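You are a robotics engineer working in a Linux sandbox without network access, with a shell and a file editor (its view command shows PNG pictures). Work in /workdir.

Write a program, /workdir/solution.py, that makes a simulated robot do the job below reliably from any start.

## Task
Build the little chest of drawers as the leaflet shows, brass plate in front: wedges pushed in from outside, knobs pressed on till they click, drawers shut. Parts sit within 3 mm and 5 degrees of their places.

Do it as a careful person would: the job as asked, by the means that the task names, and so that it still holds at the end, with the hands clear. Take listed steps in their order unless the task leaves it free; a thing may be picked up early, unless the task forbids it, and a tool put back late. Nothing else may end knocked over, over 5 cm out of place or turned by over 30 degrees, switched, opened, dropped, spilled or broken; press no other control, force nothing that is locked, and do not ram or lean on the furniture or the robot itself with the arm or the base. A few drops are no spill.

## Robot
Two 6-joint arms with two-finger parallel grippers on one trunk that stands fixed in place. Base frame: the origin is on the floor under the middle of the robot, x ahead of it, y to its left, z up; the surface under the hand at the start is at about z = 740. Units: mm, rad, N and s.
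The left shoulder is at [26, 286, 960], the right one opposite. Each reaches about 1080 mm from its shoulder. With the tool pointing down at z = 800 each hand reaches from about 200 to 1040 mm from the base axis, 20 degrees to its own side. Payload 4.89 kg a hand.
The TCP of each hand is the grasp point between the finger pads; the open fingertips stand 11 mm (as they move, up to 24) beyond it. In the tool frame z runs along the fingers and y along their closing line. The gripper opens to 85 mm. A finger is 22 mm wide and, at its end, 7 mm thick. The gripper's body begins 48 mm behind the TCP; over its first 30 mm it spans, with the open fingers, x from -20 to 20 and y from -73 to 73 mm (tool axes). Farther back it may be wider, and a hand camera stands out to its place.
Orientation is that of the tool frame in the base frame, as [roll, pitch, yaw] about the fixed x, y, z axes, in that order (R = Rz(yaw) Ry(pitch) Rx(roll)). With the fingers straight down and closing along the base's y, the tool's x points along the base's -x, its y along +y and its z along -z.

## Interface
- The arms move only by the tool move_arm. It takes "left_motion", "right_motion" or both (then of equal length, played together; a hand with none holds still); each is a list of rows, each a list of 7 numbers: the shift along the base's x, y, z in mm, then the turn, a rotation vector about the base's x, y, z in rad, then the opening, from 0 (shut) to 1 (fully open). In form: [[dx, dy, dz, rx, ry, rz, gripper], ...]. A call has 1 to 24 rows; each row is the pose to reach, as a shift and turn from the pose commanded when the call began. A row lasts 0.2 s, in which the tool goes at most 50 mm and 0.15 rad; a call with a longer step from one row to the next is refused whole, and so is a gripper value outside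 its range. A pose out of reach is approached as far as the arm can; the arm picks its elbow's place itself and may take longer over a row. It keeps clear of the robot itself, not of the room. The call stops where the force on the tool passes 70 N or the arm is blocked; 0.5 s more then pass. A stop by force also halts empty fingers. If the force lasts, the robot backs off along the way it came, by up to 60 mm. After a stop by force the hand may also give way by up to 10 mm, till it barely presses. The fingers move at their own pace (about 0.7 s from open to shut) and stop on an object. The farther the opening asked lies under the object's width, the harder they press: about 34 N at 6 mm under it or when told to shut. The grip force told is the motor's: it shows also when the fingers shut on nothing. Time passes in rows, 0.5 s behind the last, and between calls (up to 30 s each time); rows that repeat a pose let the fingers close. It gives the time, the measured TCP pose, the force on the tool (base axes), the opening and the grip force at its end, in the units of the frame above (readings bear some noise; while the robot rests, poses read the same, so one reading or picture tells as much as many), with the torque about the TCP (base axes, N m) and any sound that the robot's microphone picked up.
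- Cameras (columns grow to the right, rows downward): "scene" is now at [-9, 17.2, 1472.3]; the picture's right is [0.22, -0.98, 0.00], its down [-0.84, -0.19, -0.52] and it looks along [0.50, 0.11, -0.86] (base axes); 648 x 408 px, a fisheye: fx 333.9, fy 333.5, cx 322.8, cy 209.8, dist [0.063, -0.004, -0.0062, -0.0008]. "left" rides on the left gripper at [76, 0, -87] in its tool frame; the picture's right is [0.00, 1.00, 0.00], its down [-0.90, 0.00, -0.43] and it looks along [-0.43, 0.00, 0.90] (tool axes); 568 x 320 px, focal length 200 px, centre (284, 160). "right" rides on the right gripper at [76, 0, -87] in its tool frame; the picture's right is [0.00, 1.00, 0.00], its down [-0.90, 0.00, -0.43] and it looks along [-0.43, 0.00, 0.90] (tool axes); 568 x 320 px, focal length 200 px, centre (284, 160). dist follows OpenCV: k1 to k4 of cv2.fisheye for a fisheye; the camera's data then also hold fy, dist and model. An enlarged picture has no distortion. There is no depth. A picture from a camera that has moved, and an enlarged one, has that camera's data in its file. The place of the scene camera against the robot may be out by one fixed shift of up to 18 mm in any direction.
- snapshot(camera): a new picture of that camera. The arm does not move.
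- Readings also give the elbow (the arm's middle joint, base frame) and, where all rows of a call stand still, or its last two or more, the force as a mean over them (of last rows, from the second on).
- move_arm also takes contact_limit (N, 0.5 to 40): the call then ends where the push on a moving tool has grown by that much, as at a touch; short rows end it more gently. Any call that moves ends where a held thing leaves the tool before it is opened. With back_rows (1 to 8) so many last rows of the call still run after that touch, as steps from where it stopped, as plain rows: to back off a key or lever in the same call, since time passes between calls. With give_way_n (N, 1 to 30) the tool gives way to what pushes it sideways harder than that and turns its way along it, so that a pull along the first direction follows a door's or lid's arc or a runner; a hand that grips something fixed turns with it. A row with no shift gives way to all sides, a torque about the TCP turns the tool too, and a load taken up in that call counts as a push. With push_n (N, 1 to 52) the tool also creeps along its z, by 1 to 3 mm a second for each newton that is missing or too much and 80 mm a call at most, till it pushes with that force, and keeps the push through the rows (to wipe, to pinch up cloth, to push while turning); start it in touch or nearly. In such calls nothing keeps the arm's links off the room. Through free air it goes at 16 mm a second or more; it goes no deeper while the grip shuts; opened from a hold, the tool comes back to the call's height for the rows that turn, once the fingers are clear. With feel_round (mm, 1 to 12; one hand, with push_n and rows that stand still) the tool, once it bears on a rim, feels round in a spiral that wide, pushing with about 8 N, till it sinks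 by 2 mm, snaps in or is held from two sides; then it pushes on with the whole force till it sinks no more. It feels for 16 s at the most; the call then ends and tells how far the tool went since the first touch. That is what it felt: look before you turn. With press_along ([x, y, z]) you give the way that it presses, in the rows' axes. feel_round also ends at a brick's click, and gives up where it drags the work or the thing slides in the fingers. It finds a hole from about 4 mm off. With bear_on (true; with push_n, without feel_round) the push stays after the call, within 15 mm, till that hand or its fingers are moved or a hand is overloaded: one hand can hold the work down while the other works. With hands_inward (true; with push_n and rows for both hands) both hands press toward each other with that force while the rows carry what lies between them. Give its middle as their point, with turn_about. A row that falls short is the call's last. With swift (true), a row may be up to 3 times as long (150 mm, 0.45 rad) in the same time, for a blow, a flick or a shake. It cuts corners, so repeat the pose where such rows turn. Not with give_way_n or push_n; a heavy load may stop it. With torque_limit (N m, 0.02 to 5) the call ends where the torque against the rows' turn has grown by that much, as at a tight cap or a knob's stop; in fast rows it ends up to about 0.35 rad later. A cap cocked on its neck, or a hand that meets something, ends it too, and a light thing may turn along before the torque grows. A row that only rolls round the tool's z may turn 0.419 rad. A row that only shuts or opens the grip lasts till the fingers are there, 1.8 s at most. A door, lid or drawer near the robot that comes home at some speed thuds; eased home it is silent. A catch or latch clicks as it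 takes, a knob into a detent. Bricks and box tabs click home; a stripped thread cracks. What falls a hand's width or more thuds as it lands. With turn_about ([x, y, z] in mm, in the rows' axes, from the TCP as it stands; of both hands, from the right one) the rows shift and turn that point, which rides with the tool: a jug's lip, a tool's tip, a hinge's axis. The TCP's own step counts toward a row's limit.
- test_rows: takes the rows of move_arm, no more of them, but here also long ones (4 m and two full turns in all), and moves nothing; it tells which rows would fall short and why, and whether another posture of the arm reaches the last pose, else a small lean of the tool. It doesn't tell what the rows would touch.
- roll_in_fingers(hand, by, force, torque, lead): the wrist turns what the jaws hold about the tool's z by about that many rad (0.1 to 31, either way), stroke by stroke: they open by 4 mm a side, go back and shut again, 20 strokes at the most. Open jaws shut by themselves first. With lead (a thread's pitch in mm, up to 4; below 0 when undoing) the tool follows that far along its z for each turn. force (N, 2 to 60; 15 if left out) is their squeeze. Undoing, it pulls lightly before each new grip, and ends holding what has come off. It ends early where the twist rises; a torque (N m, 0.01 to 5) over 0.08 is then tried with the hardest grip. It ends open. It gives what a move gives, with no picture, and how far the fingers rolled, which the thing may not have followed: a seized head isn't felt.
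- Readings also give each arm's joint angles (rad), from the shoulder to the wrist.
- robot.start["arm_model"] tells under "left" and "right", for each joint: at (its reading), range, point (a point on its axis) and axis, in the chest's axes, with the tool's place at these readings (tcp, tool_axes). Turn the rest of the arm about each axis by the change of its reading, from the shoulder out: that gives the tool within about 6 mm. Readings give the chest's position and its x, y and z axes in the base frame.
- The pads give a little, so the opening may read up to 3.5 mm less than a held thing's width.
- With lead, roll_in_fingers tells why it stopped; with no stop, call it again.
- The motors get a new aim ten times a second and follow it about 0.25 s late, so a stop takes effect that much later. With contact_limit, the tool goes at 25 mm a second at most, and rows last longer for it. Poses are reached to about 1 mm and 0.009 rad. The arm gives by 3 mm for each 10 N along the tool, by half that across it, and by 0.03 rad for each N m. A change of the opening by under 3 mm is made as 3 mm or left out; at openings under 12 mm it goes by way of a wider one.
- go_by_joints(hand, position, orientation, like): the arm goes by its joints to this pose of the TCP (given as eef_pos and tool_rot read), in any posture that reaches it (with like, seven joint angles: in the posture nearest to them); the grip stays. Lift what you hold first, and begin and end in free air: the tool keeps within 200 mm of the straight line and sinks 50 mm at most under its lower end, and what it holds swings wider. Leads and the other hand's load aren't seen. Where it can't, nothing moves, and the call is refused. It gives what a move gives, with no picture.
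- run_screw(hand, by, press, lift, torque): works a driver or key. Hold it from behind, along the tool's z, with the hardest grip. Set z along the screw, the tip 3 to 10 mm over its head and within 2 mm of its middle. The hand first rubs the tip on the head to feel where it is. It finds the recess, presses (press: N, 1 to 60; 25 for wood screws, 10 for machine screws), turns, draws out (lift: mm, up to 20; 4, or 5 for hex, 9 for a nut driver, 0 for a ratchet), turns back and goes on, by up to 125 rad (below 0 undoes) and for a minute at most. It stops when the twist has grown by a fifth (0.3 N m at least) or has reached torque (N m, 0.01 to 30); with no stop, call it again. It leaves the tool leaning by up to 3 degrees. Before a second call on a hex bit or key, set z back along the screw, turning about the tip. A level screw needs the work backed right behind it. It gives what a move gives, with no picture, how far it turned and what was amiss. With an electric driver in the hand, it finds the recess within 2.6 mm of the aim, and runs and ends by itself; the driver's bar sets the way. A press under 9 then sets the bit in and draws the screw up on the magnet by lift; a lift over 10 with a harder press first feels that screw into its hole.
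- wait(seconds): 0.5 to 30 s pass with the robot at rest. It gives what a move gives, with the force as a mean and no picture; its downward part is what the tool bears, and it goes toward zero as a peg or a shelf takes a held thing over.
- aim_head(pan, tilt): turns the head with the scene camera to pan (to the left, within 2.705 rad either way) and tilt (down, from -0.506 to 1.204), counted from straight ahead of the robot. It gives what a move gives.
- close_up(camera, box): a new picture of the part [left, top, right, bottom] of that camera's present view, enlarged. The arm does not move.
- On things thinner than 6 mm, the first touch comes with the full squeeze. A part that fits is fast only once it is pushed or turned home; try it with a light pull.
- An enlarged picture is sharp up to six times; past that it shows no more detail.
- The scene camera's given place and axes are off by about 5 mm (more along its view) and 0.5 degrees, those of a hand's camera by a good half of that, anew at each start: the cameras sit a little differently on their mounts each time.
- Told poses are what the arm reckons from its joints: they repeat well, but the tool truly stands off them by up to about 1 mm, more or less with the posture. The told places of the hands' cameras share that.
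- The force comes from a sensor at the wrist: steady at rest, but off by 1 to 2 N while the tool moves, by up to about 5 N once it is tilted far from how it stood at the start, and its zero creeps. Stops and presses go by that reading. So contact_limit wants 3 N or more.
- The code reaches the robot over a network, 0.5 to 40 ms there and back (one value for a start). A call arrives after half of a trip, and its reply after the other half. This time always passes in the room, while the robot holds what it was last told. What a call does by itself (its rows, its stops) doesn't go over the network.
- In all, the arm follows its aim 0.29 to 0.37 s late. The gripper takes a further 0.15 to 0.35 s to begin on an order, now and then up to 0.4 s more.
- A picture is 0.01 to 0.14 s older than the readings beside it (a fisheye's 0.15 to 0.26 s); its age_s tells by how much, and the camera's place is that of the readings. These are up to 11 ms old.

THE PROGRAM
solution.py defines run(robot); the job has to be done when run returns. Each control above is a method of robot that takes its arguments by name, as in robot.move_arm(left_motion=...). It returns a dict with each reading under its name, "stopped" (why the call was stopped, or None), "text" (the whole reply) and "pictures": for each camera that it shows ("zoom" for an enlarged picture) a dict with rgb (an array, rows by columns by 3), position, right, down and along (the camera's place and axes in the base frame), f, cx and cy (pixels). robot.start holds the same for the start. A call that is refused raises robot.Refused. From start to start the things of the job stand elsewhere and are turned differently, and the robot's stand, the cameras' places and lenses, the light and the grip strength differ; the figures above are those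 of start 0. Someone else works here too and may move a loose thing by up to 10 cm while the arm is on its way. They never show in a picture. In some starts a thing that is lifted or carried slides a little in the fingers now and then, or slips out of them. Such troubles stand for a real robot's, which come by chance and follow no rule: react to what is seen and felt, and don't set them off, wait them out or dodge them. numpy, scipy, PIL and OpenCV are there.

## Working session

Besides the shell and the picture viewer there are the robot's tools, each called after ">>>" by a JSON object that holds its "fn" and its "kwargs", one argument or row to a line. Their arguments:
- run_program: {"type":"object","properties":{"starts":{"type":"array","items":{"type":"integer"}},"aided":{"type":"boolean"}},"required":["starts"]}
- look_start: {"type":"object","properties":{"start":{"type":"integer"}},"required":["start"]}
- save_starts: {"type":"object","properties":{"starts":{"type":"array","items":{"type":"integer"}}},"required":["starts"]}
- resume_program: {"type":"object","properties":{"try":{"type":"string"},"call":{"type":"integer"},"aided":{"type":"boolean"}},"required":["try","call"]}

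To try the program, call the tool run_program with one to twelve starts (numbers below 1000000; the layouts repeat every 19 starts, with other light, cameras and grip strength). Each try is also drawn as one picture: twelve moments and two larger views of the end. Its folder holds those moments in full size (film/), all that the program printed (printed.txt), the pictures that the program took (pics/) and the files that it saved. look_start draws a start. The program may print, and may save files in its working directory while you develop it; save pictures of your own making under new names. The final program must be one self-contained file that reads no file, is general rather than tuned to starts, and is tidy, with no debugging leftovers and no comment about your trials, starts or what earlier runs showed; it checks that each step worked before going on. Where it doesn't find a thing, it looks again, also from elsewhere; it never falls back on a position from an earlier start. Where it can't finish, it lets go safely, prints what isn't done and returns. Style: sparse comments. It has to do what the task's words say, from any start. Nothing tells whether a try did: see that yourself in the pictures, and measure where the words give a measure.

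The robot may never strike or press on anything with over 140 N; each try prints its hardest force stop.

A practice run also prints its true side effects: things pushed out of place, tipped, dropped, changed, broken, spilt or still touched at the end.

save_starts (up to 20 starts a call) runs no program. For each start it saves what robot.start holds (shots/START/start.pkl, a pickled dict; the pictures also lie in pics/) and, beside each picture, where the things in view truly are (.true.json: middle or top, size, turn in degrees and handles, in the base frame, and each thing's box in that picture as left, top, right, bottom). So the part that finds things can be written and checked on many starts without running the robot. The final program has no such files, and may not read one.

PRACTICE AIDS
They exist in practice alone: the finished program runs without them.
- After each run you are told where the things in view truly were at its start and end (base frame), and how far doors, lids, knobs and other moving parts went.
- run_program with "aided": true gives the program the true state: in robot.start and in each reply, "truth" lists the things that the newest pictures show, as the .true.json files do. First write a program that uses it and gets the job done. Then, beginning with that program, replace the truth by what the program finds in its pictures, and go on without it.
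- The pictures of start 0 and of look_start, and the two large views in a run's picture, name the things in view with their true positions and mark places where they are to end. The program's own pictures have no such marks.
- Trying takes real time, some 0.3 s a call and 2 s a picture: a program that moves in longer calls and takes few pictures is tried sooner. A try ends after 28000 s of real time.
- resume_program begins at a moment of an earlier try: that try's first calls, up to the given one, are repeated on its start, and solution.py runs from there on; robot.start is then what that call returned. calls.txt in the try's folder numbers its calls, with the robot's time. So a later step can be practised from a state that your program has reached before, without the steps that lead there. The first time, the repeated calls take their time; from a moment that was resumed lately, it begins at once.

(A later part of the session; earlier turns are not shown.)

```bash
cd /workdir && grep -v TRUE runs/032_start259999/log.txt | grep -B3 -A3 SETBACK | cut -c1-150 | head -36; grep -m3 "inspect wedge" runs/032_start259999/log.txt; ls runs/032_start259999/seen | grep jpg | grep "wedge\|overview" | tail -28 | head -9 | tr '\n' ' '; grep -c built /tmp/j1.txt; grep -v "built.*\[\]" /tmp/j1.txt | cut -c1-150
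```

```text
take wedge right 2.12 [700.41  79.31 740.01]
  inspect wedge [0.85] 227 [ 0.54 -1.07  0.1   0.07  0.   -0.52]
  at grasp [0.15 0.39 3.15] [-0.2 -0.9  5.9]
SETBACK at call 268 Failed the wedge is not where it was | grasp:1836 < take:1849 < bring:1876 < rearrange:1945 < ease:1970 < <genexpr>:1977 < eased_p
missing {} gone []
  inspect wedge [0.76] 242 [-0.12  0.34 -0.01 -0.   -0.01  0.17]
== call 280 clock 491.5 real 871 cpu 67: wedge
--
take wedge left 2.24 [700.98  79.64 739.85]
  inspect wedge [0.82] 227 [-0.14 -0.23  0.32  0.07 -0.   -0.06]
  at grasp [ 0.47 -0.08  3.79] [ 0.5 -1.   1.5]
SETBACK at call 287 Failed the wedge is not where it was | grasp:1836 < take:1849 < bring:1876 < rearrange:1945 < ease:1970 < <genexpr>:1977 < eased_p
missing {} gone []
  inspect wedge [0.78] 242 [-0.44  0.27  0.01 -0.01 -0.01  0.19]
== call 299 clock 528.6 real 934 cpu 77: wedge
--
take wedge right 6.12 [700.65  79.6  739.87]
  inspect wedge [0.83] 227 [ 0.49 -1.11  0.34  0.05 -0.01 -0.42]
  at grasp [0.37 0.33 2.94] [0.6 0.3 0.8]
SETBACK at call 309 Failed the wedge is not where it was | grasp:1836 < take:1849 < bring:1876 < rearrange:1945 < ease:1970 < <genexpr>:1977 < eased_p
missing {} gone []
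  inspect wedge [0.77] 242 [-0.27  0.21  0.02 -0.   -0.02  0.16]
== call 321 clock 574.9 real 1002 cpu 88: wedge
--
take wedge left 6.24 [700.83  79.41 739.99]
  inspect wedge [0.82] 227 [0.06 0.12 0.38 0.05 0.03 0.25]
  at grasp [0.3  0.7  3.49] [ 0.4 -0.5  1.7]
SETBACK at call 327 Failed the wedge is not where it was | grasp:1836 < take:1849 < bring:1876 < rearrange:1945 < ease:1970 < <genexpr>:1977 < eased_p
missing {} gone []
  inspect wedge [0.78] 242 [-0.3   0.1   0.02 -0.   -0.02  0.21]
== call 339 clock 614.7 real 1081 cpu 102: wedge
--
take wedge right 10.12 [700.76  79.35 740.  ]
  inspect wedge [0.81] 227 [ 0.31 -1.07  0.31  0.05  0.01 -0.38]
  at grasp [0.43 0.94 3.25] [1.3 0.8 3.5]
SETBACK at call 349 Failed the wedge is not where it was | grasp:1836 < take:1849 < bring:1876 < rearrange:1945 < ease:1970 < <genexpr>:1977 < eased_p
  inspect wedge [0.84] 242 [-0.31  0.95 -0.02 -0.01 -0.   -0.01]
  inspect wedge [0.86] 211 [-0.31 -0.6  -0.26  0.02 -0.02 -0.41]
  inspect wedge [0.86] 152 [-0.47  1.16  1.17 -0.    0.01  0.22]
0238_wedge_0.jpg 0238_wedge_1.jpg 0244_wedge_0.jpg 0244_wedge_1.jpg 0261_wedge_0.jpg 0261_wedge_1.jpg 0266_inspect_wedge.jpg 0277_overview.jpg 0280_inspect_wedge.jpg 49
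204 Not done: wedge, wedge, shelf, shelf, drawer, draw | cpu 105 | steady- 0 | ['no free way for the right hand', 'no free way for the left hand', 'no
239 The chest is built. | cpu 44 | steady- 0 | ['there is no room for the cover']
242 Not done: cover, wedge, wedge, shelf, shelf, drawe | cpu 14 | steady- 0 | ['no free way for the right hand', 'no free way for the right hand', 'th
```

```bash
cd /workdir; ls; ls runs | tail -15; cat /tmp/j1.txt | tail -60; wc -l src/*
```

```text
data
dev
final_024.py
final_027.py
pics
runs
shots
solution.py
src
src_v1
src_v2
src_v3
src_v4
src_v5
src_v6
src_v7
src_v8
start0
031_start228839
031_start238710
031_start248587
032_start259999
032_start269863
032_start279749
032_start289615
032_start299488
032_start309353
032_start319223
032_start329089
032_start338971
032_start348836
032_start358717
032_start368599
200 The chest is built. | cpu 38 | steady- 0 | []
201 The chest is built. | cpu 62 | steady- 0 | []
202 The chest is built. | cpu 106 | steady- 0 | []
203 The chest is built. | cpu 37 | steady- 0 | []
204 Not done: wedge, wedge, shelf, shelf, drawer, draw | cpu 105 | steady- 0 | ['no free way for the right hand', 'no free way for the left hand', 'no free way for the right hand']
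205 The chest is built. | cpu 34 | steady- 0 | []
206 The chest is built. | cpu 68 | steady- 0 | []
207 The chest is built. | cpu 48 | steady- 0 | []
208 The chest is built. | cpu 53 | steady- 0 | []
209 The chest is built. | cpu 93 | steady- 0 | []
210 The chest is built. | cpu 64 | steady- 0 | []
211 The chest is built. | cpu 52 | steady- 0 | []
212 The chest is built. | cpu 53 | steady- 0 | []
213 The chest is built. | cpu 46 | steady- 0 | []
214 The chest is built. | cpu 37 | steady- 0 | []
215 The chest is built. | cpu 63 | steady- 0 | []
216 The chest is built. | cpu 52 | steady- 0 | []
217 The chest is built. | cpu 62 | steady- 0 | []
218 The chest is built. | cpu 60 | steady- 0 | []
219 The chest is built. | cpu 53 | steady- 0 | []
220 The chest is built. | cpu 74 | steady- 0 | []
221 The chest is built. | cpu 115 | steady- 0 | []
222 The chest is built. | cpu 53 | steady- 0 | []
223 The chest is built. | cpu 78 | steady- 0 | []
224 The chest is built. | cpu 54 | steady- 0 | []
225 The chest is built. | cpu 93 | steady- 0 | []
226 The chest is built. | cpu 62 | steady- 0 | []
227 The chest is built. | cpu 47 | steady- 0 | []
228 The chest is built. | cpu 72 | steady- 0 | []
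229 The chest is built. | cpu 46 | steady- 0 | []
230 The chest is built. | cpu 38 | steady- 0 | []
231 The chest is built. | cpu 54 | steady- 0 | []
232 The chest is built. | cpu 55 | steady- 0 | []
233 The chest is built. | cpu 36 | steady- 0 | []
234 The chest is built. | cpu 45 | steady- 0 | []
235 The chest is built. | cpu 32 | steady- 0 | []
236 The chest is built. | cpu 37 | steady- 0 | []
237 The chest is built. | cpu 38 | steady- 0 | []
238 The chest is built. | cpu 49 | steady- 0 | []
239 The chest is built. | cpu 44 | steady- 0 | ['there is no room for the cover']
240 The chest is built. | cpu 43 | steady- 0 | []
241 The chest is built. | cpu 34 | steady- 0 | []
242 Not done: cover, wedge, wedge, shelf, shelf, drawe | cpu 14 | steady- 0 | ['no free way for the right hand', 'no free way for the right hand', 'there is no room for the cover']
243 The chest is built. | cpu 37 | steady- 0 | []
244 The chest is built. | cpu 55 | steady- 0 | []
245 The chest is built. | cpu 48 | steady- 0 | []
246 The chest is built. | cpu 60 | steady- 0 | []
247 The chest is built. | cpu 34 | steady- 0 | []
248 The chest is built. | cpu 34 | steady- 0 | []
249 The chest is built. | cpu 30 | steady- 0 | []
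250 The chest is built. | cpu 46 | steady- 0 | []
    87 src/a_base.py
   104 src/a_dev.py
   138 src/b_shapes.py
    85 src/c_parts.py
   226 src/d_vision.py
   330 src/e_find.py
   184 src/f_arm.py
   198 src/g_hand.py
   176 src/h_grasp.py
   478 src/i_crew.py
   305 src/j_job.py
  2311 total
```

```bash
cd /workdir; cat src/c_parts.py
```

```text
# ---------------------------------------------------------------- the parts
# Axes as in the finished chest: x to the right, y to the back, z up, from the middle of the plinth's top.

HEIGHT = 82.0
SHOULDER = 1.0
SHELF_LEVEL = 37.45
SHELF_GROOVE = (both(50), (SHELF_LEVEL, SHELF_LEVEL + 8.7))
BACK_GROOVE = (35.0, 41.7)
KNOB_HOLE = shift(0, -40, 18.3) @ turn(X, 90)


def tenon(half):
    return hull(box(both(6), both(half), (-11.8, SHOULDER)), box(both(4.8), both(half - 1.2), (-13,)))


def side_solids(inward):
    groove = sorted((2.5 * inward, 7 * inward))
    return (cut((both(6), both(46), (SHOULDER, HEIGHT)), (groove, *SHELF_GROOVE), (groove, BACK_GROOVE, (-1, 90)))
            + cut((both(6), both(18), (HEIGHT, 112)), (both(7), both(4.3), (94.1, 103.1)))
            + [hull(box(both(6), both(18), (112,)), box(both(4), both(16), (115,))), tenon(25)])


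SOLIDS = {
    'plinth': cut((both(92), both(56), (-18, 0)),
                  ((-70.3, -57.7), both(25.3), (-15, 1)), ((57.7, 70.3), both(25.3), (-15, 1)),
                  (both(6.3), (-26.3, 14.3), (-15, 1)), (both(62), BACK_GROOVE, (-4, 1))),
    'left side': side_solids(1),
    'right side': side_solids(-1),
    'partition': cut((both(6), both(40), (SHOULDER, HEIGHT)),
                     ((2.5, 7), *SHELF_GROOVE), ((-7, -2.5), *SHELF_GROOVE)) + [tenon(20)],
    'back': [hull(box(both(61), both(3), (-2.8, 81)), box(both(59.8), both(1.8), (-4,)))],
    'cover': cut((both(96), both(56), (0, 12)),
                 ((-70.4, -57.6), both(18.4), (-1, 13)), ((57.6, 70.4), both(18.4), (-1, 13)))
    + [hull(box(both(26), both(8), (12, 29.4)), box(both(20), both(8), (34,)))],
    'wedge': [box((-21.9, -8.1), both(6.9), (0, 13.9)),
              hull(box((-8.1,), both(4), (0, 8.55)), box((17.6,), both(4), (0, 6.75)), box((22,), both(2.6), (1.1, 5.5)))],
    'shelf': [hull(box(both(29.15), both(38.7), (0, 8)), box(both(27.9), both(40), (1.25, 6.75)))],
    'drawer': cut((both(25.45), (-40, 38), (0, 35.9)), (both(21.5), (-28, 35.2), (4.2, 40)))
    + [hull(box(both(25.45), (38,), (0, 35.9)), box(both(24.4), (40,), (1, 34.9))),
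       place(KNOB_HOLE, hull(ring(3.3, -1), ring(3.3, 0.1)))],
    'knob': [hull(ring(2, -8), ring(3, -6), ring(3, 0)), hull(ring(5.5, 0), ring(4.5, 5.5)),
             hull(ring(4.5, 5.5), ring(7.5, 8.6), ring(7.5, 16.5), ring(5, 18))],
    'rack': cut((both(85), (-50, 100), (-22, 0)),
                ((-66.7, -53.3), both(25.7), (-14, 1)), ((53.3, 66.7), both(25.7), (-14, 1)),
                (both(6.7), both(20.7), (-14, 1)), (both(62.5), (78.3, 85.7), (-16, 1))),
    'knob block': [box(both(34), both(34), (-18, 0))],
    'leaflet': [hull(box(both(210), (0, 3), (0,)), box(both(210), (139, 142), (265,))), box(both(210), (1, 193), (0, 2))],
}
SPACING = {'wedge': 0.8, 'knob': 0.7, 'drawer': 1.5, 'leaflet': 6.0}
SHAPES = {kind: Shape(solids, SPACING.get(kind, 2.0)) for kind, solids in SOLIDS.items()}
SHAPES['knob'].soft |= SHAPES['knob'].points[:, 2] < 16  # its lower ridges show only as outline
HOLE_RIM = Shape([hull(ring(3.3, -0.1, 24), ring(3.3, 0, 24))], 0.7)

# Where each part belongs, in the order of the leaflet, and the way along which it goes in.
PLACES = [
    ('left side', shift(-64), -Z), ('right side', shift(64), -Z), ('partition', shift(y=-6), -Z),
    ('back', shift(y=38.35), -Z), ('cover', shift(z=HEIGHT), -Z),
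    ('wedge', shift(-62.2, 0, HEIGHT + 12), X), ('wedge', shift(62.2, 0, HEIGHT + 12) @ turn(Z, 180), -X),
    *(('shelf', shift(x, -6, SHELF_LEVEL), Y) for x in both(32)),
    *(('drawer', shift(x, -5, z), Y) for z in (SHELF_LEVEL + 8, 0) for x in both(32)),
    *(('knob', shift(x, -5, z) @ KNOB_HOLE, Y) for z in (0, SHELF_LEVEL + 8) for x in both(32)),
]
IN_RACK = {'left side': shift(-60), 'right side': shift(60), 'partition': shift(), 'back': shift(0, 82, -12)}
IN_BLOCK = [shift(x, y) for x in both(19) for y in both(19)]
SEATS = {'rack': list(IN_RACK.items()), 'knob block': [('knob', seat) for seat in IN_BLOCK]}
PERIOD = {'cover': 180, 'shelf': 180, 'knob block': 90}
COLOUR = {'plinth': 'dark', 'cover': 'dark', 'knob': 'dark', 'left side': 'red', 'right side': 'red', 'partition': 'red',
          'shelf': 'red', 'back': 'pale', 'wedge': 'pale', 'drawer': 'pale', 'rack': 'blond', 'knob block': 'blond',
          'leaflet': 'white'}

# The turns in which a part may lie on the table, the usual one first.
LEVEL, ON_FACES = np.eye(4), [turn(Y, 90), turn(Y, -90)]
RESTS = {
    'left side': ON_FACES, 'right side': ON_FACES, 'partition': ON_FACES[:1], 'back': [turn(X, 90)],
    'wedge': [LEVEL, turn(X, 90), turn(X, -90), turn(X, 180), turn(Y, -90)],
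    'drawer': [LEVEL, *ON_FACES, turn(X, 90), turn(X, -90), turn(X, 180)],
    'knob': [turn(X, 90), turn(X, 77), turn(X, 180)],
}


def resting(shape, rest, level=TABLE):
    """The shape turned so, lying at that level with its middle over the origin."""
    middle = place(rest, shape.middle)
    return shift(-middle[0], -middle[1], level - place(rest, shape.corners)[:, 2].min()) @ rest
```

```bash
cd /workdir; cat src/h_grasp.py; cat src/a_base.py
```

```text
# ---------------------------------------------------------------- grasps

class Hold:
    """A way to pinch a part: along an axis through a point, which lies so deep in the pads and so far off their middle."""

    def __init__(self, point, axis, width, depths, slides=(0,), play=10.0, cost=0.0):
        self.width, self.opening = width, min(width + play, SPAN)
        self.body = gripper(round(width + 3.2, 1), self.opening)
        self.tips = box(both(11), both(width / 2), (fingertip(width),))
        grips, costs = [], []
        for closing, angle in itertools.product((axis, -axis), range(0, 360, 5)):
            along = place(turn(axis, angle), np.roll(np.abs(axis), 1))
            frame = shift(*point)
            frame[:3, :3] = np.c_[np.cross(closing, along), closing, along]
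            for depth, slide in itertools.product(depths, slides):
                grips.append(frame @ shift(-slide, 0, depth - fingertip(width)))
                costs.append(cost + 0.2 * abs(depth - depths[0]) + 0.05 * abs(slide))
        self.grips, self.costs = np.array(grips), np.array(costs)


SIDE_HOLDS = [Hold((0, 0, 102), X, 12, (14, 9)), Hold((0, 0, 100), Y, 36, (4, 1, -2), (0, -4, 4), cost=4)]
HOLDS = {
    'plinth': [Hold((x, -1, 0), X, 51.4, (6,), play=5.6) for x in both(32)],
    'rack': [Hold((x, 0, 0), X, 46.6, (6, 4, 2.5), play=6.3) for x in both(30)],
    'knob block': [Hold((0, 0, -6), axis, 68, (6,), (0, -12, 12), play=9) for axis in (X, Y)],
    'left side': SIDE_HOLDS,
    'right side': SIDE_HOLDS,
    'partition': [Hold((0, 0, 70), X, 12, (12, 7)), Hold((0, 0, 68), Y, 80, (4, 1, -2), (0, -4, 4), cost=4)],
    'back': [Hold((x, 0, 71), Y, 6, (12, 7, 3), cost=0.03 * abs(x) - 0.6) for x in (*both(22), *both(32), *both(43))],
    'cover': [Hold((0, 0, 24), Y, 16, (9, 6, 3), play=14)],
    'wedge': [Hold((-15, 0, 7), Y, 14, (2, 3.5, 0.5), (0, -3, 3, -5, 5)), Hold((0, 0, 4), X, 43.9, (1, -1), cost=1)],
    'shelf': [Hold((0, -27, 4), X, 58.3, (3.3, 2.3, 1.3, 0.3), play=9),
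              Hold((0, 0, 4), X, 58.3, (3.3, 0.3), cost=0.3), Hold((0, 0, 4), Y, 80, (3.3, 0.3), cost=2)],
    'drawer': [Hold((0, -27, 24), X, 50.9, (8, 3, 0), play=9), Hold((0, 0, 21), X, 50.9, (6, 0), cost=0.3),
               Hold((0, 27, 24), X, 50.9, (6, 0), cost=1), Hold((0, 0, 18), Y, 80, (3, -3), cost=2)],
    'knob': [Hold((0, 0, 12.5), X, 15, (7, 5.5, 4, 2.5), (0, -2, 2, -4, 4, -6, 6), play=8),
             Hold((0, 0, 12.5), X, 15, (1.6, 1.1), (0, 1.4, 2.2, 2.8), play=8, cost=1.3),
             Hold((0, 0, 5), Z, 26, (5, 3), (0, -3, 3, -6, 6), play=7, cost=1)],
}

# Turns that leave a part as it was.
ALIKE = collections.defaultdict(lambda: [LEVEL], {
    'partition': [LEVEL, turn(Z, 180)], 'back': [LEVEL, turn(Z, 180)], 'cover': [LEVEL, turn(Z, 180)],
    'shelf': [a @ b for a in (LEVEL, turn(Z, 180)) for b in (LEVEL, shift(z=8) @ turn(Y, 180))],
    'knob': [turn(Z, angle) for angle in range(0, 360, 15)],
})

# How a part goes in. How far short of home it meets the chest, is surely inside, and is let go;
# the lean of the tool towards the chest; the play above its bed; the force that tells of a rim.
Fitting = collections.namedtuple('Fitting', 'run inside short lean play force')
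FITTINGS = {
    **dict.fromkeys(('left side', 'right side', 'partition'), Fitting(13, -1.5, 0, 0, 0, 16)),
    'back': Fitting(86, 78.5, 0, 0, 0, 16),
    'cover': Fitting(33, -1.5, 0, 0, 0, 20),
    'wedge': Fitting(30, 13, 13, 15, 1.2, 6),
    'shelf': Fitting(80, 69, 38, 10, 0.35, 6),
    'drawer': Fitting(90, 69, 42, 20, 0.35, 6),
    'knob': Fitting(8, 2, 0, 40, 0, 5),
}
# Where the fingertips push a part home.
FACES = {'wedge': (-21.9, 0, 6.5), 'shelf': (0, -40, 4), 'drawer': (0, -40, 12), 'knob': (0, 0, 18)}
HOVER = 45.0
FIRM = 12.0

Plan = collections.namedtuple('Plan', 'hand thing hold grip alike goal cost')


def backed(tool, distance):
    return tool @ shift(z=-distance)


def grasp_plan(scene, hands, things, goals, way=-Z, lean=0, run=0, goal_costs=0.0):
    """The cheapest way for one of the hands to take one of the things and bring it to one of the goals, or None.

    Going in at a goal takes a run along the way."""
    kind, goals, options = things[0].kind, np.array(goals), []
    for hand, hold in itertools.product(hands, HOLDS[kind]):
        puts = Posture(hand.shoulder, goals[:, None] @ hold.grips)
        if way[2] < -0.5:
            off = puts.tilt / 25
        else:
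            wished = pointing(heading_of(way), lean)[:3, 2]
            off = np.degrees(np.arccos(np.clip(puts.tools[..., :3, 2] @ wished, -1, 1))) / 12
        camera_ahead = puts.tools[..., :3, 0] @ (way * (1, 1, 0)) > 0.1
        put_costs = puts.strain() + np.where(off < 3, off ** 2, np.inf) + (1 + lean / 8) * camera_ahead
        put_costs += np.reshape(goal_costs, (-1, 1))
        usable = np.flatnonzero(np.isfinite(put_costs.min(0)))
        for thing in things:
            picks = Posture(hand.shoulder, (thing.pose @ np.array(ALIKE[kind]))[:, None] @ hold.grips[usable])
            pick_costs = picks.strain() + (picks.tilt / 45) ** 2 + 2 * hand.mishaps[kind]
            pick_costs[(picks.tools[..., 2, :3] @ hold.tips.T).min(-1) + picks.tools[..., 2, 3] < TABLE + 0.5] = np.inf
            totals = hold.costs[usable] + pick_costs.min(0) + put_costs[:, usable].min(0)
            options += [(totals[k], hand, thing, hold, usable[k], pick_costs[:, k], put_costs[:, usable[k]])
                        for k in np.flatnonzero(np.isfinite(totals))]

    @functools.lru_cache(None)
    def room(hand, *without):
        other = hands[hand is hands[0]]
        return Room(hand, scene.table, scene.besides(*without), Posture(other.shoulder, other.berth).balls(SPAN))

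    @functools.lru_cache(None)
    def can_put(hand, thing, hold, i, goal):
        passing = [goals[goal], *straight(goals[goal], shift(*-way * (run + 20)) @ goals[goal], 20)]
        tools = [pose @ hold.grips[i] for pose in passing] + [backed(goals[goal] @ hold.grips[i], 30)]
        if not all(room(hand, thing, *scene.riders(thing)).clears(tool, hold.body) for tool in tools):
            return False
        beside_chest = room(hand, thing, *scene.all('plinth'))
        return not run or all(beside_chest.body_gap(thing.shape, pose, 2) > 1 for pose in passing)

    def can_pick(hand, thing, hold, i, alike):
        tool = thing.pose @ ALIKE[kind][alike] @ hold.grips[i]
        passing = tool, backed(tool, 15), backed(tool, HOVER), raised(tool, 30), raised(tool, 70)
        return all(room(hand).clears(pose, hold.body) for pose in passing)

    def first(costs, most, fits):
        return next((k for k in np.argsort(costs)[:most] if np.isfinite(costs[k]) and fits(k)), None)

    best = None
    for total, hand, thing, hold, i, pick_costs, put_costs in sorted(options, key=lambda option: option[0])[:2000]:
        if best and total > best.cost - 0.5:
            break
        goal = first(put_costs, 3, functools.partial(can_put, hand, thing, hold, i))
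        alike = None if goal is None else first(pick_costs, 12, functools.partial(can_pick, hand, thing, hold, i))
        if alike is not None:
            ends = thing.pose @ ALIKE[kind][alike], goals[goal]
            cost = hold.costs[i] + pick_costs[alike] + put_costs[goal] + sum(
                room(hand, thing, *scene.riders(thing)).tightness(hold.body, end @ hold.grips[i]) for end in ends)
            if not best or cost < best.cost:
                best = Plan(hand, thing, hold, hold.grips[i], ALIKE[kind][alike], goal, cost)
    return best


def distances(thing, spots, heading, *areas):
    """How far the thing is from rectangles (middle, half size) laid at each of the spots."""
    points = place(thing.pose, thing.shape.points[::1 + len(thing.shape.points) // 100])
    local = place(turn(Z, -heading), points[None] - spots[:, None])[..., :2]
    return [np.linalg.norm((np.abs(local - middle) - half).clip(0), axis=2).min(1) for middle, half in areas]


def best_site(scene, hands):
    """Where the chest stands with its front towards the robot and room to work, and the parts that are in the way there."""
    chest = scene.all('plinth')[0]
    spots = box(np.arange(500, 800, 12), np.arange(-160, 340, 12), (TABLE + 18,))
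    tools = [(0, shift(-90, 0, 115) @ pointing(0, 15)), (0, shift(64, 0, 180) @ pointing(90)),
             (1, shift(90, 0, 115) @ pointing(180, 15)), (1, shift(-32, -70, 30) @ pointing(90, 42)),
             (1, shift(-32, -90, 80) @ pointing(90, 10))]
    upright = [shift(x, 0, 30) @ pointing(heading) for x in both(32) for heading in both(90)]
    best = np.inf, None, []
    for heading in np.arange(min(heading_of(scene.table.pose[:3, 0]), -90) - 10, -64, 7.5):
        sites = np.array([shift(*spot) for spot in spots]) @ turn(Z, heading)
        cost = 0.002 * np.linalg.norm(spots - chest.pose[:3, 3], axis=1)
        cost += sum(Posture(hands[side].shoulder, sites @ tool).strain() for side, tool in tools)
        cost += np.min([Posture(hand.shoulder, chest.pose @ grip).strain() + Posture(hand.shoulder, sites @ grip).strain()
                        for hand in hands for grip in upright], axis=0)
        for corners, least in ((box(both(96), both(56), (0,)), 25), (box(both(60), (-140,), (0,)), -200)):
            margin = scene.table.margin(spots[:, None] + place(turn(Z, heading), corners)).min(1)
            cost += np.where(margin > least, 2 * np.exp(-margin.clip(-40) / 40), np.inf)
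        hindrances = {}
        for thing in scene.things:
            if thing is not chest:
                beside, ahead = distances(thing, spots, heading, ((0, 0), (96, 56)), ((0, -120), (65, 65)))
                weight, reach = {'leaflet': (5, 45), 'cover': (2, 20)}.get(thing.kind, (4, 25))
                hindrance = np.where(beside > 10, weight * np.exp(-beside / reach), np.inf)
                hindrance += {'cover': 0, 'drawer': 2, 'wedge': 0.5}.get(thing.kind, 6) * np.exp(-ahead / 15)
                if thing.kind in ('drawer', 'wedge', 'shelf', 'cover') and not thing.stays:
                    hindrances[thing] = hindrance
                    hindrance = hindrance.clip(max=3)
                cost += hindrance
        i = cost.argmin()
        if cost[i] < best[0]:
            best = cost[i], sites[i], [thing for thing, hindrance in hindrances.items() if hindrance[i] > 3]
    note('site', best[0], [t.kind for t in best[2]])
    if best[1] is None:
        raise Failed('there is no room for the chest')
    return best[1:]
"""Builds the little chest of drawers: plinth, sides, partition, back, cover, wedges, shelves, drawers, knobs."""
import collections
import contextlib
import copy
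import functools
import itertools

import cv2
import numpy as np
from scipy import fft
from scipy.optimize import least_squares
from scipy.spatial import ConvexHull
from scipy.spatial.distance import cdist
from scipy.spatial.transform import Rotation

X, Y, Z = np.eye(3)
TABLE = 740.0
rad = np.radians


class Failed(Exception):
    """A step that did not work."""


# ---------------------------------------------------------------- poses (4 x 4, mm)

def shift(x=0.0, y=0.0, z=0.0):
    pose = np.eye(4)
    pose[:3, 3] = x, y, z
    return pose


def turn(axis, degrees):
    pose = np.eye(4)
    pose[:3, :3] = Rotation.from_rotvec(np.asarray(axis, float) * rad(degrees)).as_matrix()
    return pose


def inv(pose):
    back = np.eye(4)
    back[:3, :3] = pose[:3, :3].T
    back[:3, 3] = -pose[:3, :3].T @ pose[:3, 3]
    return back


def place(pose, points):
    return np.asarray(points, float) @ pose[:3, :3].T + pose[:3, 3]


def moved(pose, step):
    """The pose after a shift and a turn about its own origin, both in base axes."""
    new = pose.copy()
    new[:3, :3] = Rotation.from_rotvec(step[3:]).as_matrix() @ pose[:3, :3]
    new[:3, 3] += step[:3]
    return new


def step_between(a, b):
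    return np.r_[b[:3, 3] - a[:3, 3], Rotation.from_matrix(b[:3, :3] @ a[:3, :3].T).as_rotvec()]


def gap_between(a, b):
    """Distance in mm and angle in degrees."""
    step = step_between(a, b)
    return np.linalg.norm(step[:3]), np.degrees(np.linalg.norm(step[3:]))


def raised(pose, height):
    return shift(z=height) @ pose


def heading_of(vector):
    return np.degrees(np.arctan2(vector[1], vector[0]))


def wrapped(degrees, period=360.0):
    return (degrees + period / 2) % period - period / 2


def unit(vectors):
    return vectors / np.maximum(np.linalg.norm(vectors, axis=-1, keepdims=True), 1e-9)


def pointing(heading=0.0, tilt=0.0):
    """Tool turn: fingers down, leaning by tilt towards the heading, the camera behind them."""
    return turn(Z, heading) @ turn(Y, 180 - tilt)
```

```bash
cd /workdir; sed -n 1,260p src/i_crew.py
```

```text
# ---------------------------------------------------------------- the crew

TROUBLES = Failed, ValueError, cv2.error


def swollen(thing, margin):
    """Corners of the thing's box, grown sideways."""
    corners = place(thing.pose, thing.shape.corners)
    return (corners[:, None] + box(both(margin), both(margin), (0,))).reshape(-1, 3)


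def nudges(frame, way, size=1.1):
    """Small shifts across a way that is given in the frame's axes, the first of them none."""
    steps = np.array([(0, 0), (0, 1), (0, -1), (1, 0), (-1, 0), (1, 1), (-1, -1), (1, -1), (-1, 1)])
    return [shift(*step) for step in size * steps @ frame[:3, :3].T[np.abs(way) < 0.5]]


class Crew:
    """Both hands and the head: getting about, looking and handling."""

    def __init__(self, robot):
        self.link = Link(robot)
        self.head = Head(self.link)
        self.hands = [Hand(self.link, name) for name in ('left', 'right')]
        self.scene = Scene()
        self.lost_at, self.streak, self.slid = None, 0, set()

    @property
    def chest(self):
        if not self.scene.all('plinth'):
            raise Failed('the plinth is not to be seen')
        return self.scene.all('plinth')[0]

    def other(self, hand):
        return self.hands[hand is self.hands[0]]

    def forget(self, thing):
        self.scene.things.remove(thing)
        self.lost_at = thing.middle
        return Failed(f'the {thing.kind} is not where it was')

    # ---- getting about

    def room(self, hand, *without):
        return Room(hand, self.scene.table, self.scene.besides(*without), self.other(hand).balls())

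    def room_beside(self, hand, passing):
        """The room that is left for the hand while the other one passes through the poses."""
        other = self.other(hand)
        busy = np.vstack([Posture(other.shoulder, pose).balls(other.width + 10) for pose in passing + [other.pose]])
        held = [(other.thing.shape, other.pose @ other.grip)] if other.thing else []
        return Room(hand, self.scene.table, self.scene.besides() + held, busy)

    def travel(self, hand, pose, opening=None):
        """Takes the hand to the pose; the fingers close before they set out, or open once they are there."""
        if opening is not None and opening < hand.opening:
            hand.set_fingers(opening)
        hand.follow(self.room(hand).path(hand.aim, pose, hand.body, hand.load) + [pose])
        if opening is not None and opening > hand.opening:
            hand.set_fingers(opening)

    def park(self, hand):
        if gap_between(hand.pose, hand.berth)[0] > 10:
            self.travel(hand, hand.berth)

    def make_way(self, hand):
        try:
            self.park(self.other(hand))
        except Failed:
            self.park(hand)
            self.park(self.other(hand))

    def park_both(self):
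        self.make_way(self.hands[0])
        self.park(self.hands[0])

    # ---- looking

    def overview(self):
        """Brings what is known up to date from the head's camera; returns the things found anew."""
        self.park_both()
        head, scene, known = self.head, self.scene, list(self.scene.things)
        view = head.look()
        if scene.table is None:
            rough = Scene(Table(view))
            rough.find_leaflet(view)
            for pose in rough.search(view, 'plinth', rise=15):
                fit = Fit([view], SHAPES['plinth'], pose, leeway((30, 30, 30), (0, 0, 2)), search=False)
                head.rise = TABLE + 18 - fit.pose[2, 3]
            scene.table = Table(head.amend(head.error))
        scene.review(view)
        scene.discover(view)
        for thing in scene.things:
            if thing not in known:
                thing.pixel = view.project(thing.middle)
        for thing in known:
            if thing not in scene.things:
                head.anchors.pop(thing, None)
                self.lost_at = thing.middle
        show('overview', view, scene.besides())
        note('missing', {k: scene.missing(k) for k in scene.wanted if scene.missing(k)}, 'gone', [t.kind for t in known if t not in scene.things])
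        head.learn(scene.things)
        return [thing for thing in scene.things if thing not in known]

    def viewpoint(self, hand, point, heading, tilt, distance):
        """A free tool pose near the one wished for from which the camera sees the point."""
        room = self.room(hand)
        for farther, lean, aside in itertools.product((0, 50), (tilt, tilt - 15, tilt + 15), (0, 20, -20, 45, -45)):
            tool = pointing(heading + aside, lean)
            sight = place(tool @ turn(Y, -17), Z)
            tool = shift(*(point - (distance + farther) * sight - place(tool, hand.mount[:3, 3]))) @ tool
            if room.gap(tool, hand.body) > 15 and Posture(hand.shoulder, tool).strain() < 2:
                return tool
        return None

    def visit(self, point, tilt, distance, heading=None):
        """Takes an empty hand to look at the point; returns that hand, or None."""
        for hand in sorted(self.hands, key=lambda hand: np.linalg.norm(point - hand.shoulder)):
            if not hand.thing:
                self.make_way(hand)
                towards = heading_of(point - hand.shoulder) if heading is None else heading
                tool = self.viewpoint(hand, point, towards, tilt, distance)
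                if tool is not None:
                    with contextlib.suppress(Failed):
                        self.travel(hand, tool)
                        return hand
        return None

    def confirm(self, thing):
        """Keeps a thing that the head has found only if a hand sees it too."""
        hand = self.visit(thing.middle, 5, 240 + thing.shape.radius)
        if hand is None:
            self.scene.things.remove(thing)
        else:
            with contextlib.suppress(Failed):
                self.inspect(hand, thing)

    def hunt(self):
        """Looks with the hands' cameras for what is missing, first round where something was lost."""
        scene, spots = self.scene, box(np.arange(300, 1000, 170), np.arange(-510, 600, 170), (TABLE,))
        hints = [self.lost_at, *(block.middle for block in scene.all('knob block') if scene.missing('knob')), (600, 0)]
        centre = next(np.r_[hint[:2], TABLE] for hint in hints if hint is not None)
        spots = sorted(spots[scene.table.margin(spots) > -30], key=lambda spot: np.linalg.norm(spot - centre))
        first = [(centre, heading + 25 * self.streak) for heading in (-25, -115, 65)]
        for spot, heading in first + [(spot, None) for spot in spots]:
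            if not any(scene.missing(kind) > 0 for kind in COLOUR if kind != 'leaflet'):
                return
            hand = self.visit(spot, 5, 300, heading)
            if hand:
                view = hand.look(spot + box(both(115), both(115), (0,)))
                scene.discover(view, close=True)
                show('hunt', view, scene.besides())

    def calibrate(self, hand):
        """Finds how the hand's camera sits on its mount, from several views of the plinth."""
        self.make_way(hand)
        chest, sightings = self.chest, []
        for aside, tilt, distance in ((0, 5, 290), (-95, 15, 230), (0, 30, 220), (95, 15, 230)):
            tool = self.viewpoint(hand, chest.middle, heading_of(chest.middle - hand.shoulder) + aside, tilt, distance)
            if tool is None:
                continue
            self.travel(hand, tool)
            slack = 10 if self.head.anchors else 28
            view = hand.look(swollen(chest, slack + 5))
            fit = Fit([view], chest.shape, chest.pose, leeway((slack, slack, 10), (1, 1, 3)), self.scene.besides(chest))
            show('calibrate', view, [(chest.shape, fit.pose)])
            if self.scene.sureness(view, chest, fit) < 0.5:
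                raise self.forget(chest)
            if not chest.sure:
                chest.pose, chest.sure = shift(*(fit.pose - chest.pose)[:2, 3]) @ chest.pose, True
                self.head.learn(self.scene.things)
            sightings.append((view, fit))
        if len(sightings) < 2:
            raise Failed(f'the {hand.name} hand cannot get a view of the plinth')
        lens, pose, discord = calibrated(sightings, [2.5, 2.5, 5, 0.005, 0.005, 0.005], TABLE + 18)
        note('lens', hand.name, len(sightings), step_between(LEVEL, lens) * [1, 1, 1, 57, 57, 57], pose[:3, 3], discord)
        if discord > 8:
            raise self.forget(chest)
        hand.lens, chest.pose = lens, pose
        self.head.learn(self.scene.things)
        self.scene.table = Table(self.head.view)

    def inspect(self, hand, thing):
        """Takes the poses of the thing and its neighbours from the hand's camera."""
        slack = 7 if self.head.anchors or thing.sure else 26
        view = hand.look(swollen(thing, slack + 23))
        spread = leeway((slack, slack, 1.5), (0.3, 0.3, 0 if thing.spins else 8))
        fits = [Fit([view], thing.shape, pose, spread, self.scene.besides(thing)) for pose in thing.rockings()]
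        merits = [self.scene.sureness(view, thing, fit) * (1 - 0.1 * k) for k, fit in enumerate(fits)]
        fit = fits[np.argmax(merits)]
        note('  inspect', thing.kind, np.array(merits), fit.count, step_between(thing.pose, fit.pose) * [1, 1, 1, 57, 57, 57])
        if max(merits) < 0.4:
            trouble = self.forget(thing)
            self.scene.mirages += [] if thing.sure else [thing]
            if thing.shape.radius < 30:
                self.scene.discover(view, close=True)
            show('lost ' + thing.kind, view, self.scene.besides() + [(thing.shape, thing.pose)])
            raise trouble
        self.scene.move(thing, fit.pose)
        thing.sure = True
        self.head.learn(self.scene.things)
        self.scene.touch_up(view, thing)
        show('inspect ' + thing.kind, view, self.scene.besides())

    def watch(self, hand, passing, thing, rank=0):
        """Takes the hand to where its camera best adds to what the other one sees of a part."""
        worker, room, chest = self.other(hand), self.room_beside(hand, passing), self.chest
        shape, pose = thing.shape, worker.pose @ worker.grip if worker.thing else thing.pose
        point, options = place(pose, shape.middle) - 0.3 * shape.radius * Z, []
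        own = edge_slopes(worker.imagined(worker.pose), shape, pose, self.scene.besides(thing))
        if thing.kind == 'knob':
            own = np.vstack([own, np.r_[0, 0, 0, 100 * pose[:3, 2]]])  # its spin is of no account
        leans = (10, 10), (30, 5), (45, 0)
        for heading, (tilt, above), distance in itertools.product(range(0, 360, 20), leans, (230, 310)):
            tool = pointing(heading, tilt)
            sight = place(tool @ turn(Y, -25 - above), Z)
            tool = shift(*(point - distance * sight - place(tool, hand.mount[:3, 3]))) @ tool
            strain = Posture(hand.shoulder, tool).strain()
            if strain < 2.5 and room.gap(tool, gripper(SPAN, SPAN)) > 18:
                view = hand.imagined(tool, SPAN)
                view.blockers.append((worker.body, worker.pose, 0.0))
                part = edge_slopes(view, shape, pose, self.scene.besides(thing))
                base = edge_slopes(view, SHAPES['plinth'], chest.pose, self.scene.besides(chest, thing) + [(shape, pose)])
                if len(part) >= 35:
                    doubt = np.log([doubt_left(np.vstack([own, part])), doubt_left(base)]) @ (0.5, 0.25)
                    options.append((doubt + 0.15 * strain, tool))
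        note('  watch', len(options), np.array(sorted(option[0] for option in options)[:3]))
        tools = [tool for _, tool in sorted(options, key=lambda option: option[0])[:7]]
        for tool in np.roll(tools, -rank, axis=0):
            with contextlib.suppress(Failed):
                return self.travel(hand, tool, SPAN)
        self.park(hand)

    def sees_chest(self, hand):
        """Whether the hand's camera sees enough of the chest past the part that it holds."""
        chest, part = self.chest, (hand.thing.shape, hand.pose @ hand.grip)
        return len(edge_slopes(hand.imagined(hand.pose), chest.shape, chest.pose, [part])) > 150

    def measure(self, hand, thing, slot, shifts, turns, frame, slips=((), ())):
        """Takes the poses of a part and of the chest from the hands' pictures; tells whether the other hand saw the part.

        Either of the two may have made one of its slips."""
        chest, views = self.chest, {}
        near, around = place(chest.pose @ slot, thing.shape.corners), place(chest.pose, chest.shape.points)
        points = np.vstack([place(thing.pose, thing.shape.corners), near, around[cdist(around, near).min(1) < 45]])
        for k, eye in enumerate((hand, self.other(hand))):
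            view = eye.imagined(eye.pose)
            in_sight = view.shows(points).mean() > 0.6 and np.linalg.norm(view.eye - thing.middle) < 400
            if k == 0 or in_sight and eye.way_out is None:
                views[k] = eye.look(points)
                views[k].blockers.append((self.other(eye).body, self.other(eye).pose, 0.0))
        pair, rest, fits = (thing, chest), self.scene.besides(thing, chest), {}
        guesses, lever = [thing.pose, chest.pose], (thing.pose - frame)[:3, 3]
        wide = leeway(np.maximum(shifts, 3), np.maximum(turns, 1), frame, lever), leeway((14, 14, 3), (0.5, 0.5, 4))
        for i in (1, 0):
            found = self.scene.pinpoint(views, pair[i], rest + [(pair[1 - i].shape, pair[1 - i].pose)], slips[i], wide[i])
            if not found:
                for k in views: show(f'lost {pair[i].kind} {k}', views[k], [(one.shape, one.pose) for one in pair])
                raise Failed(f'the {pair[i].kind} is not to be seen')
```

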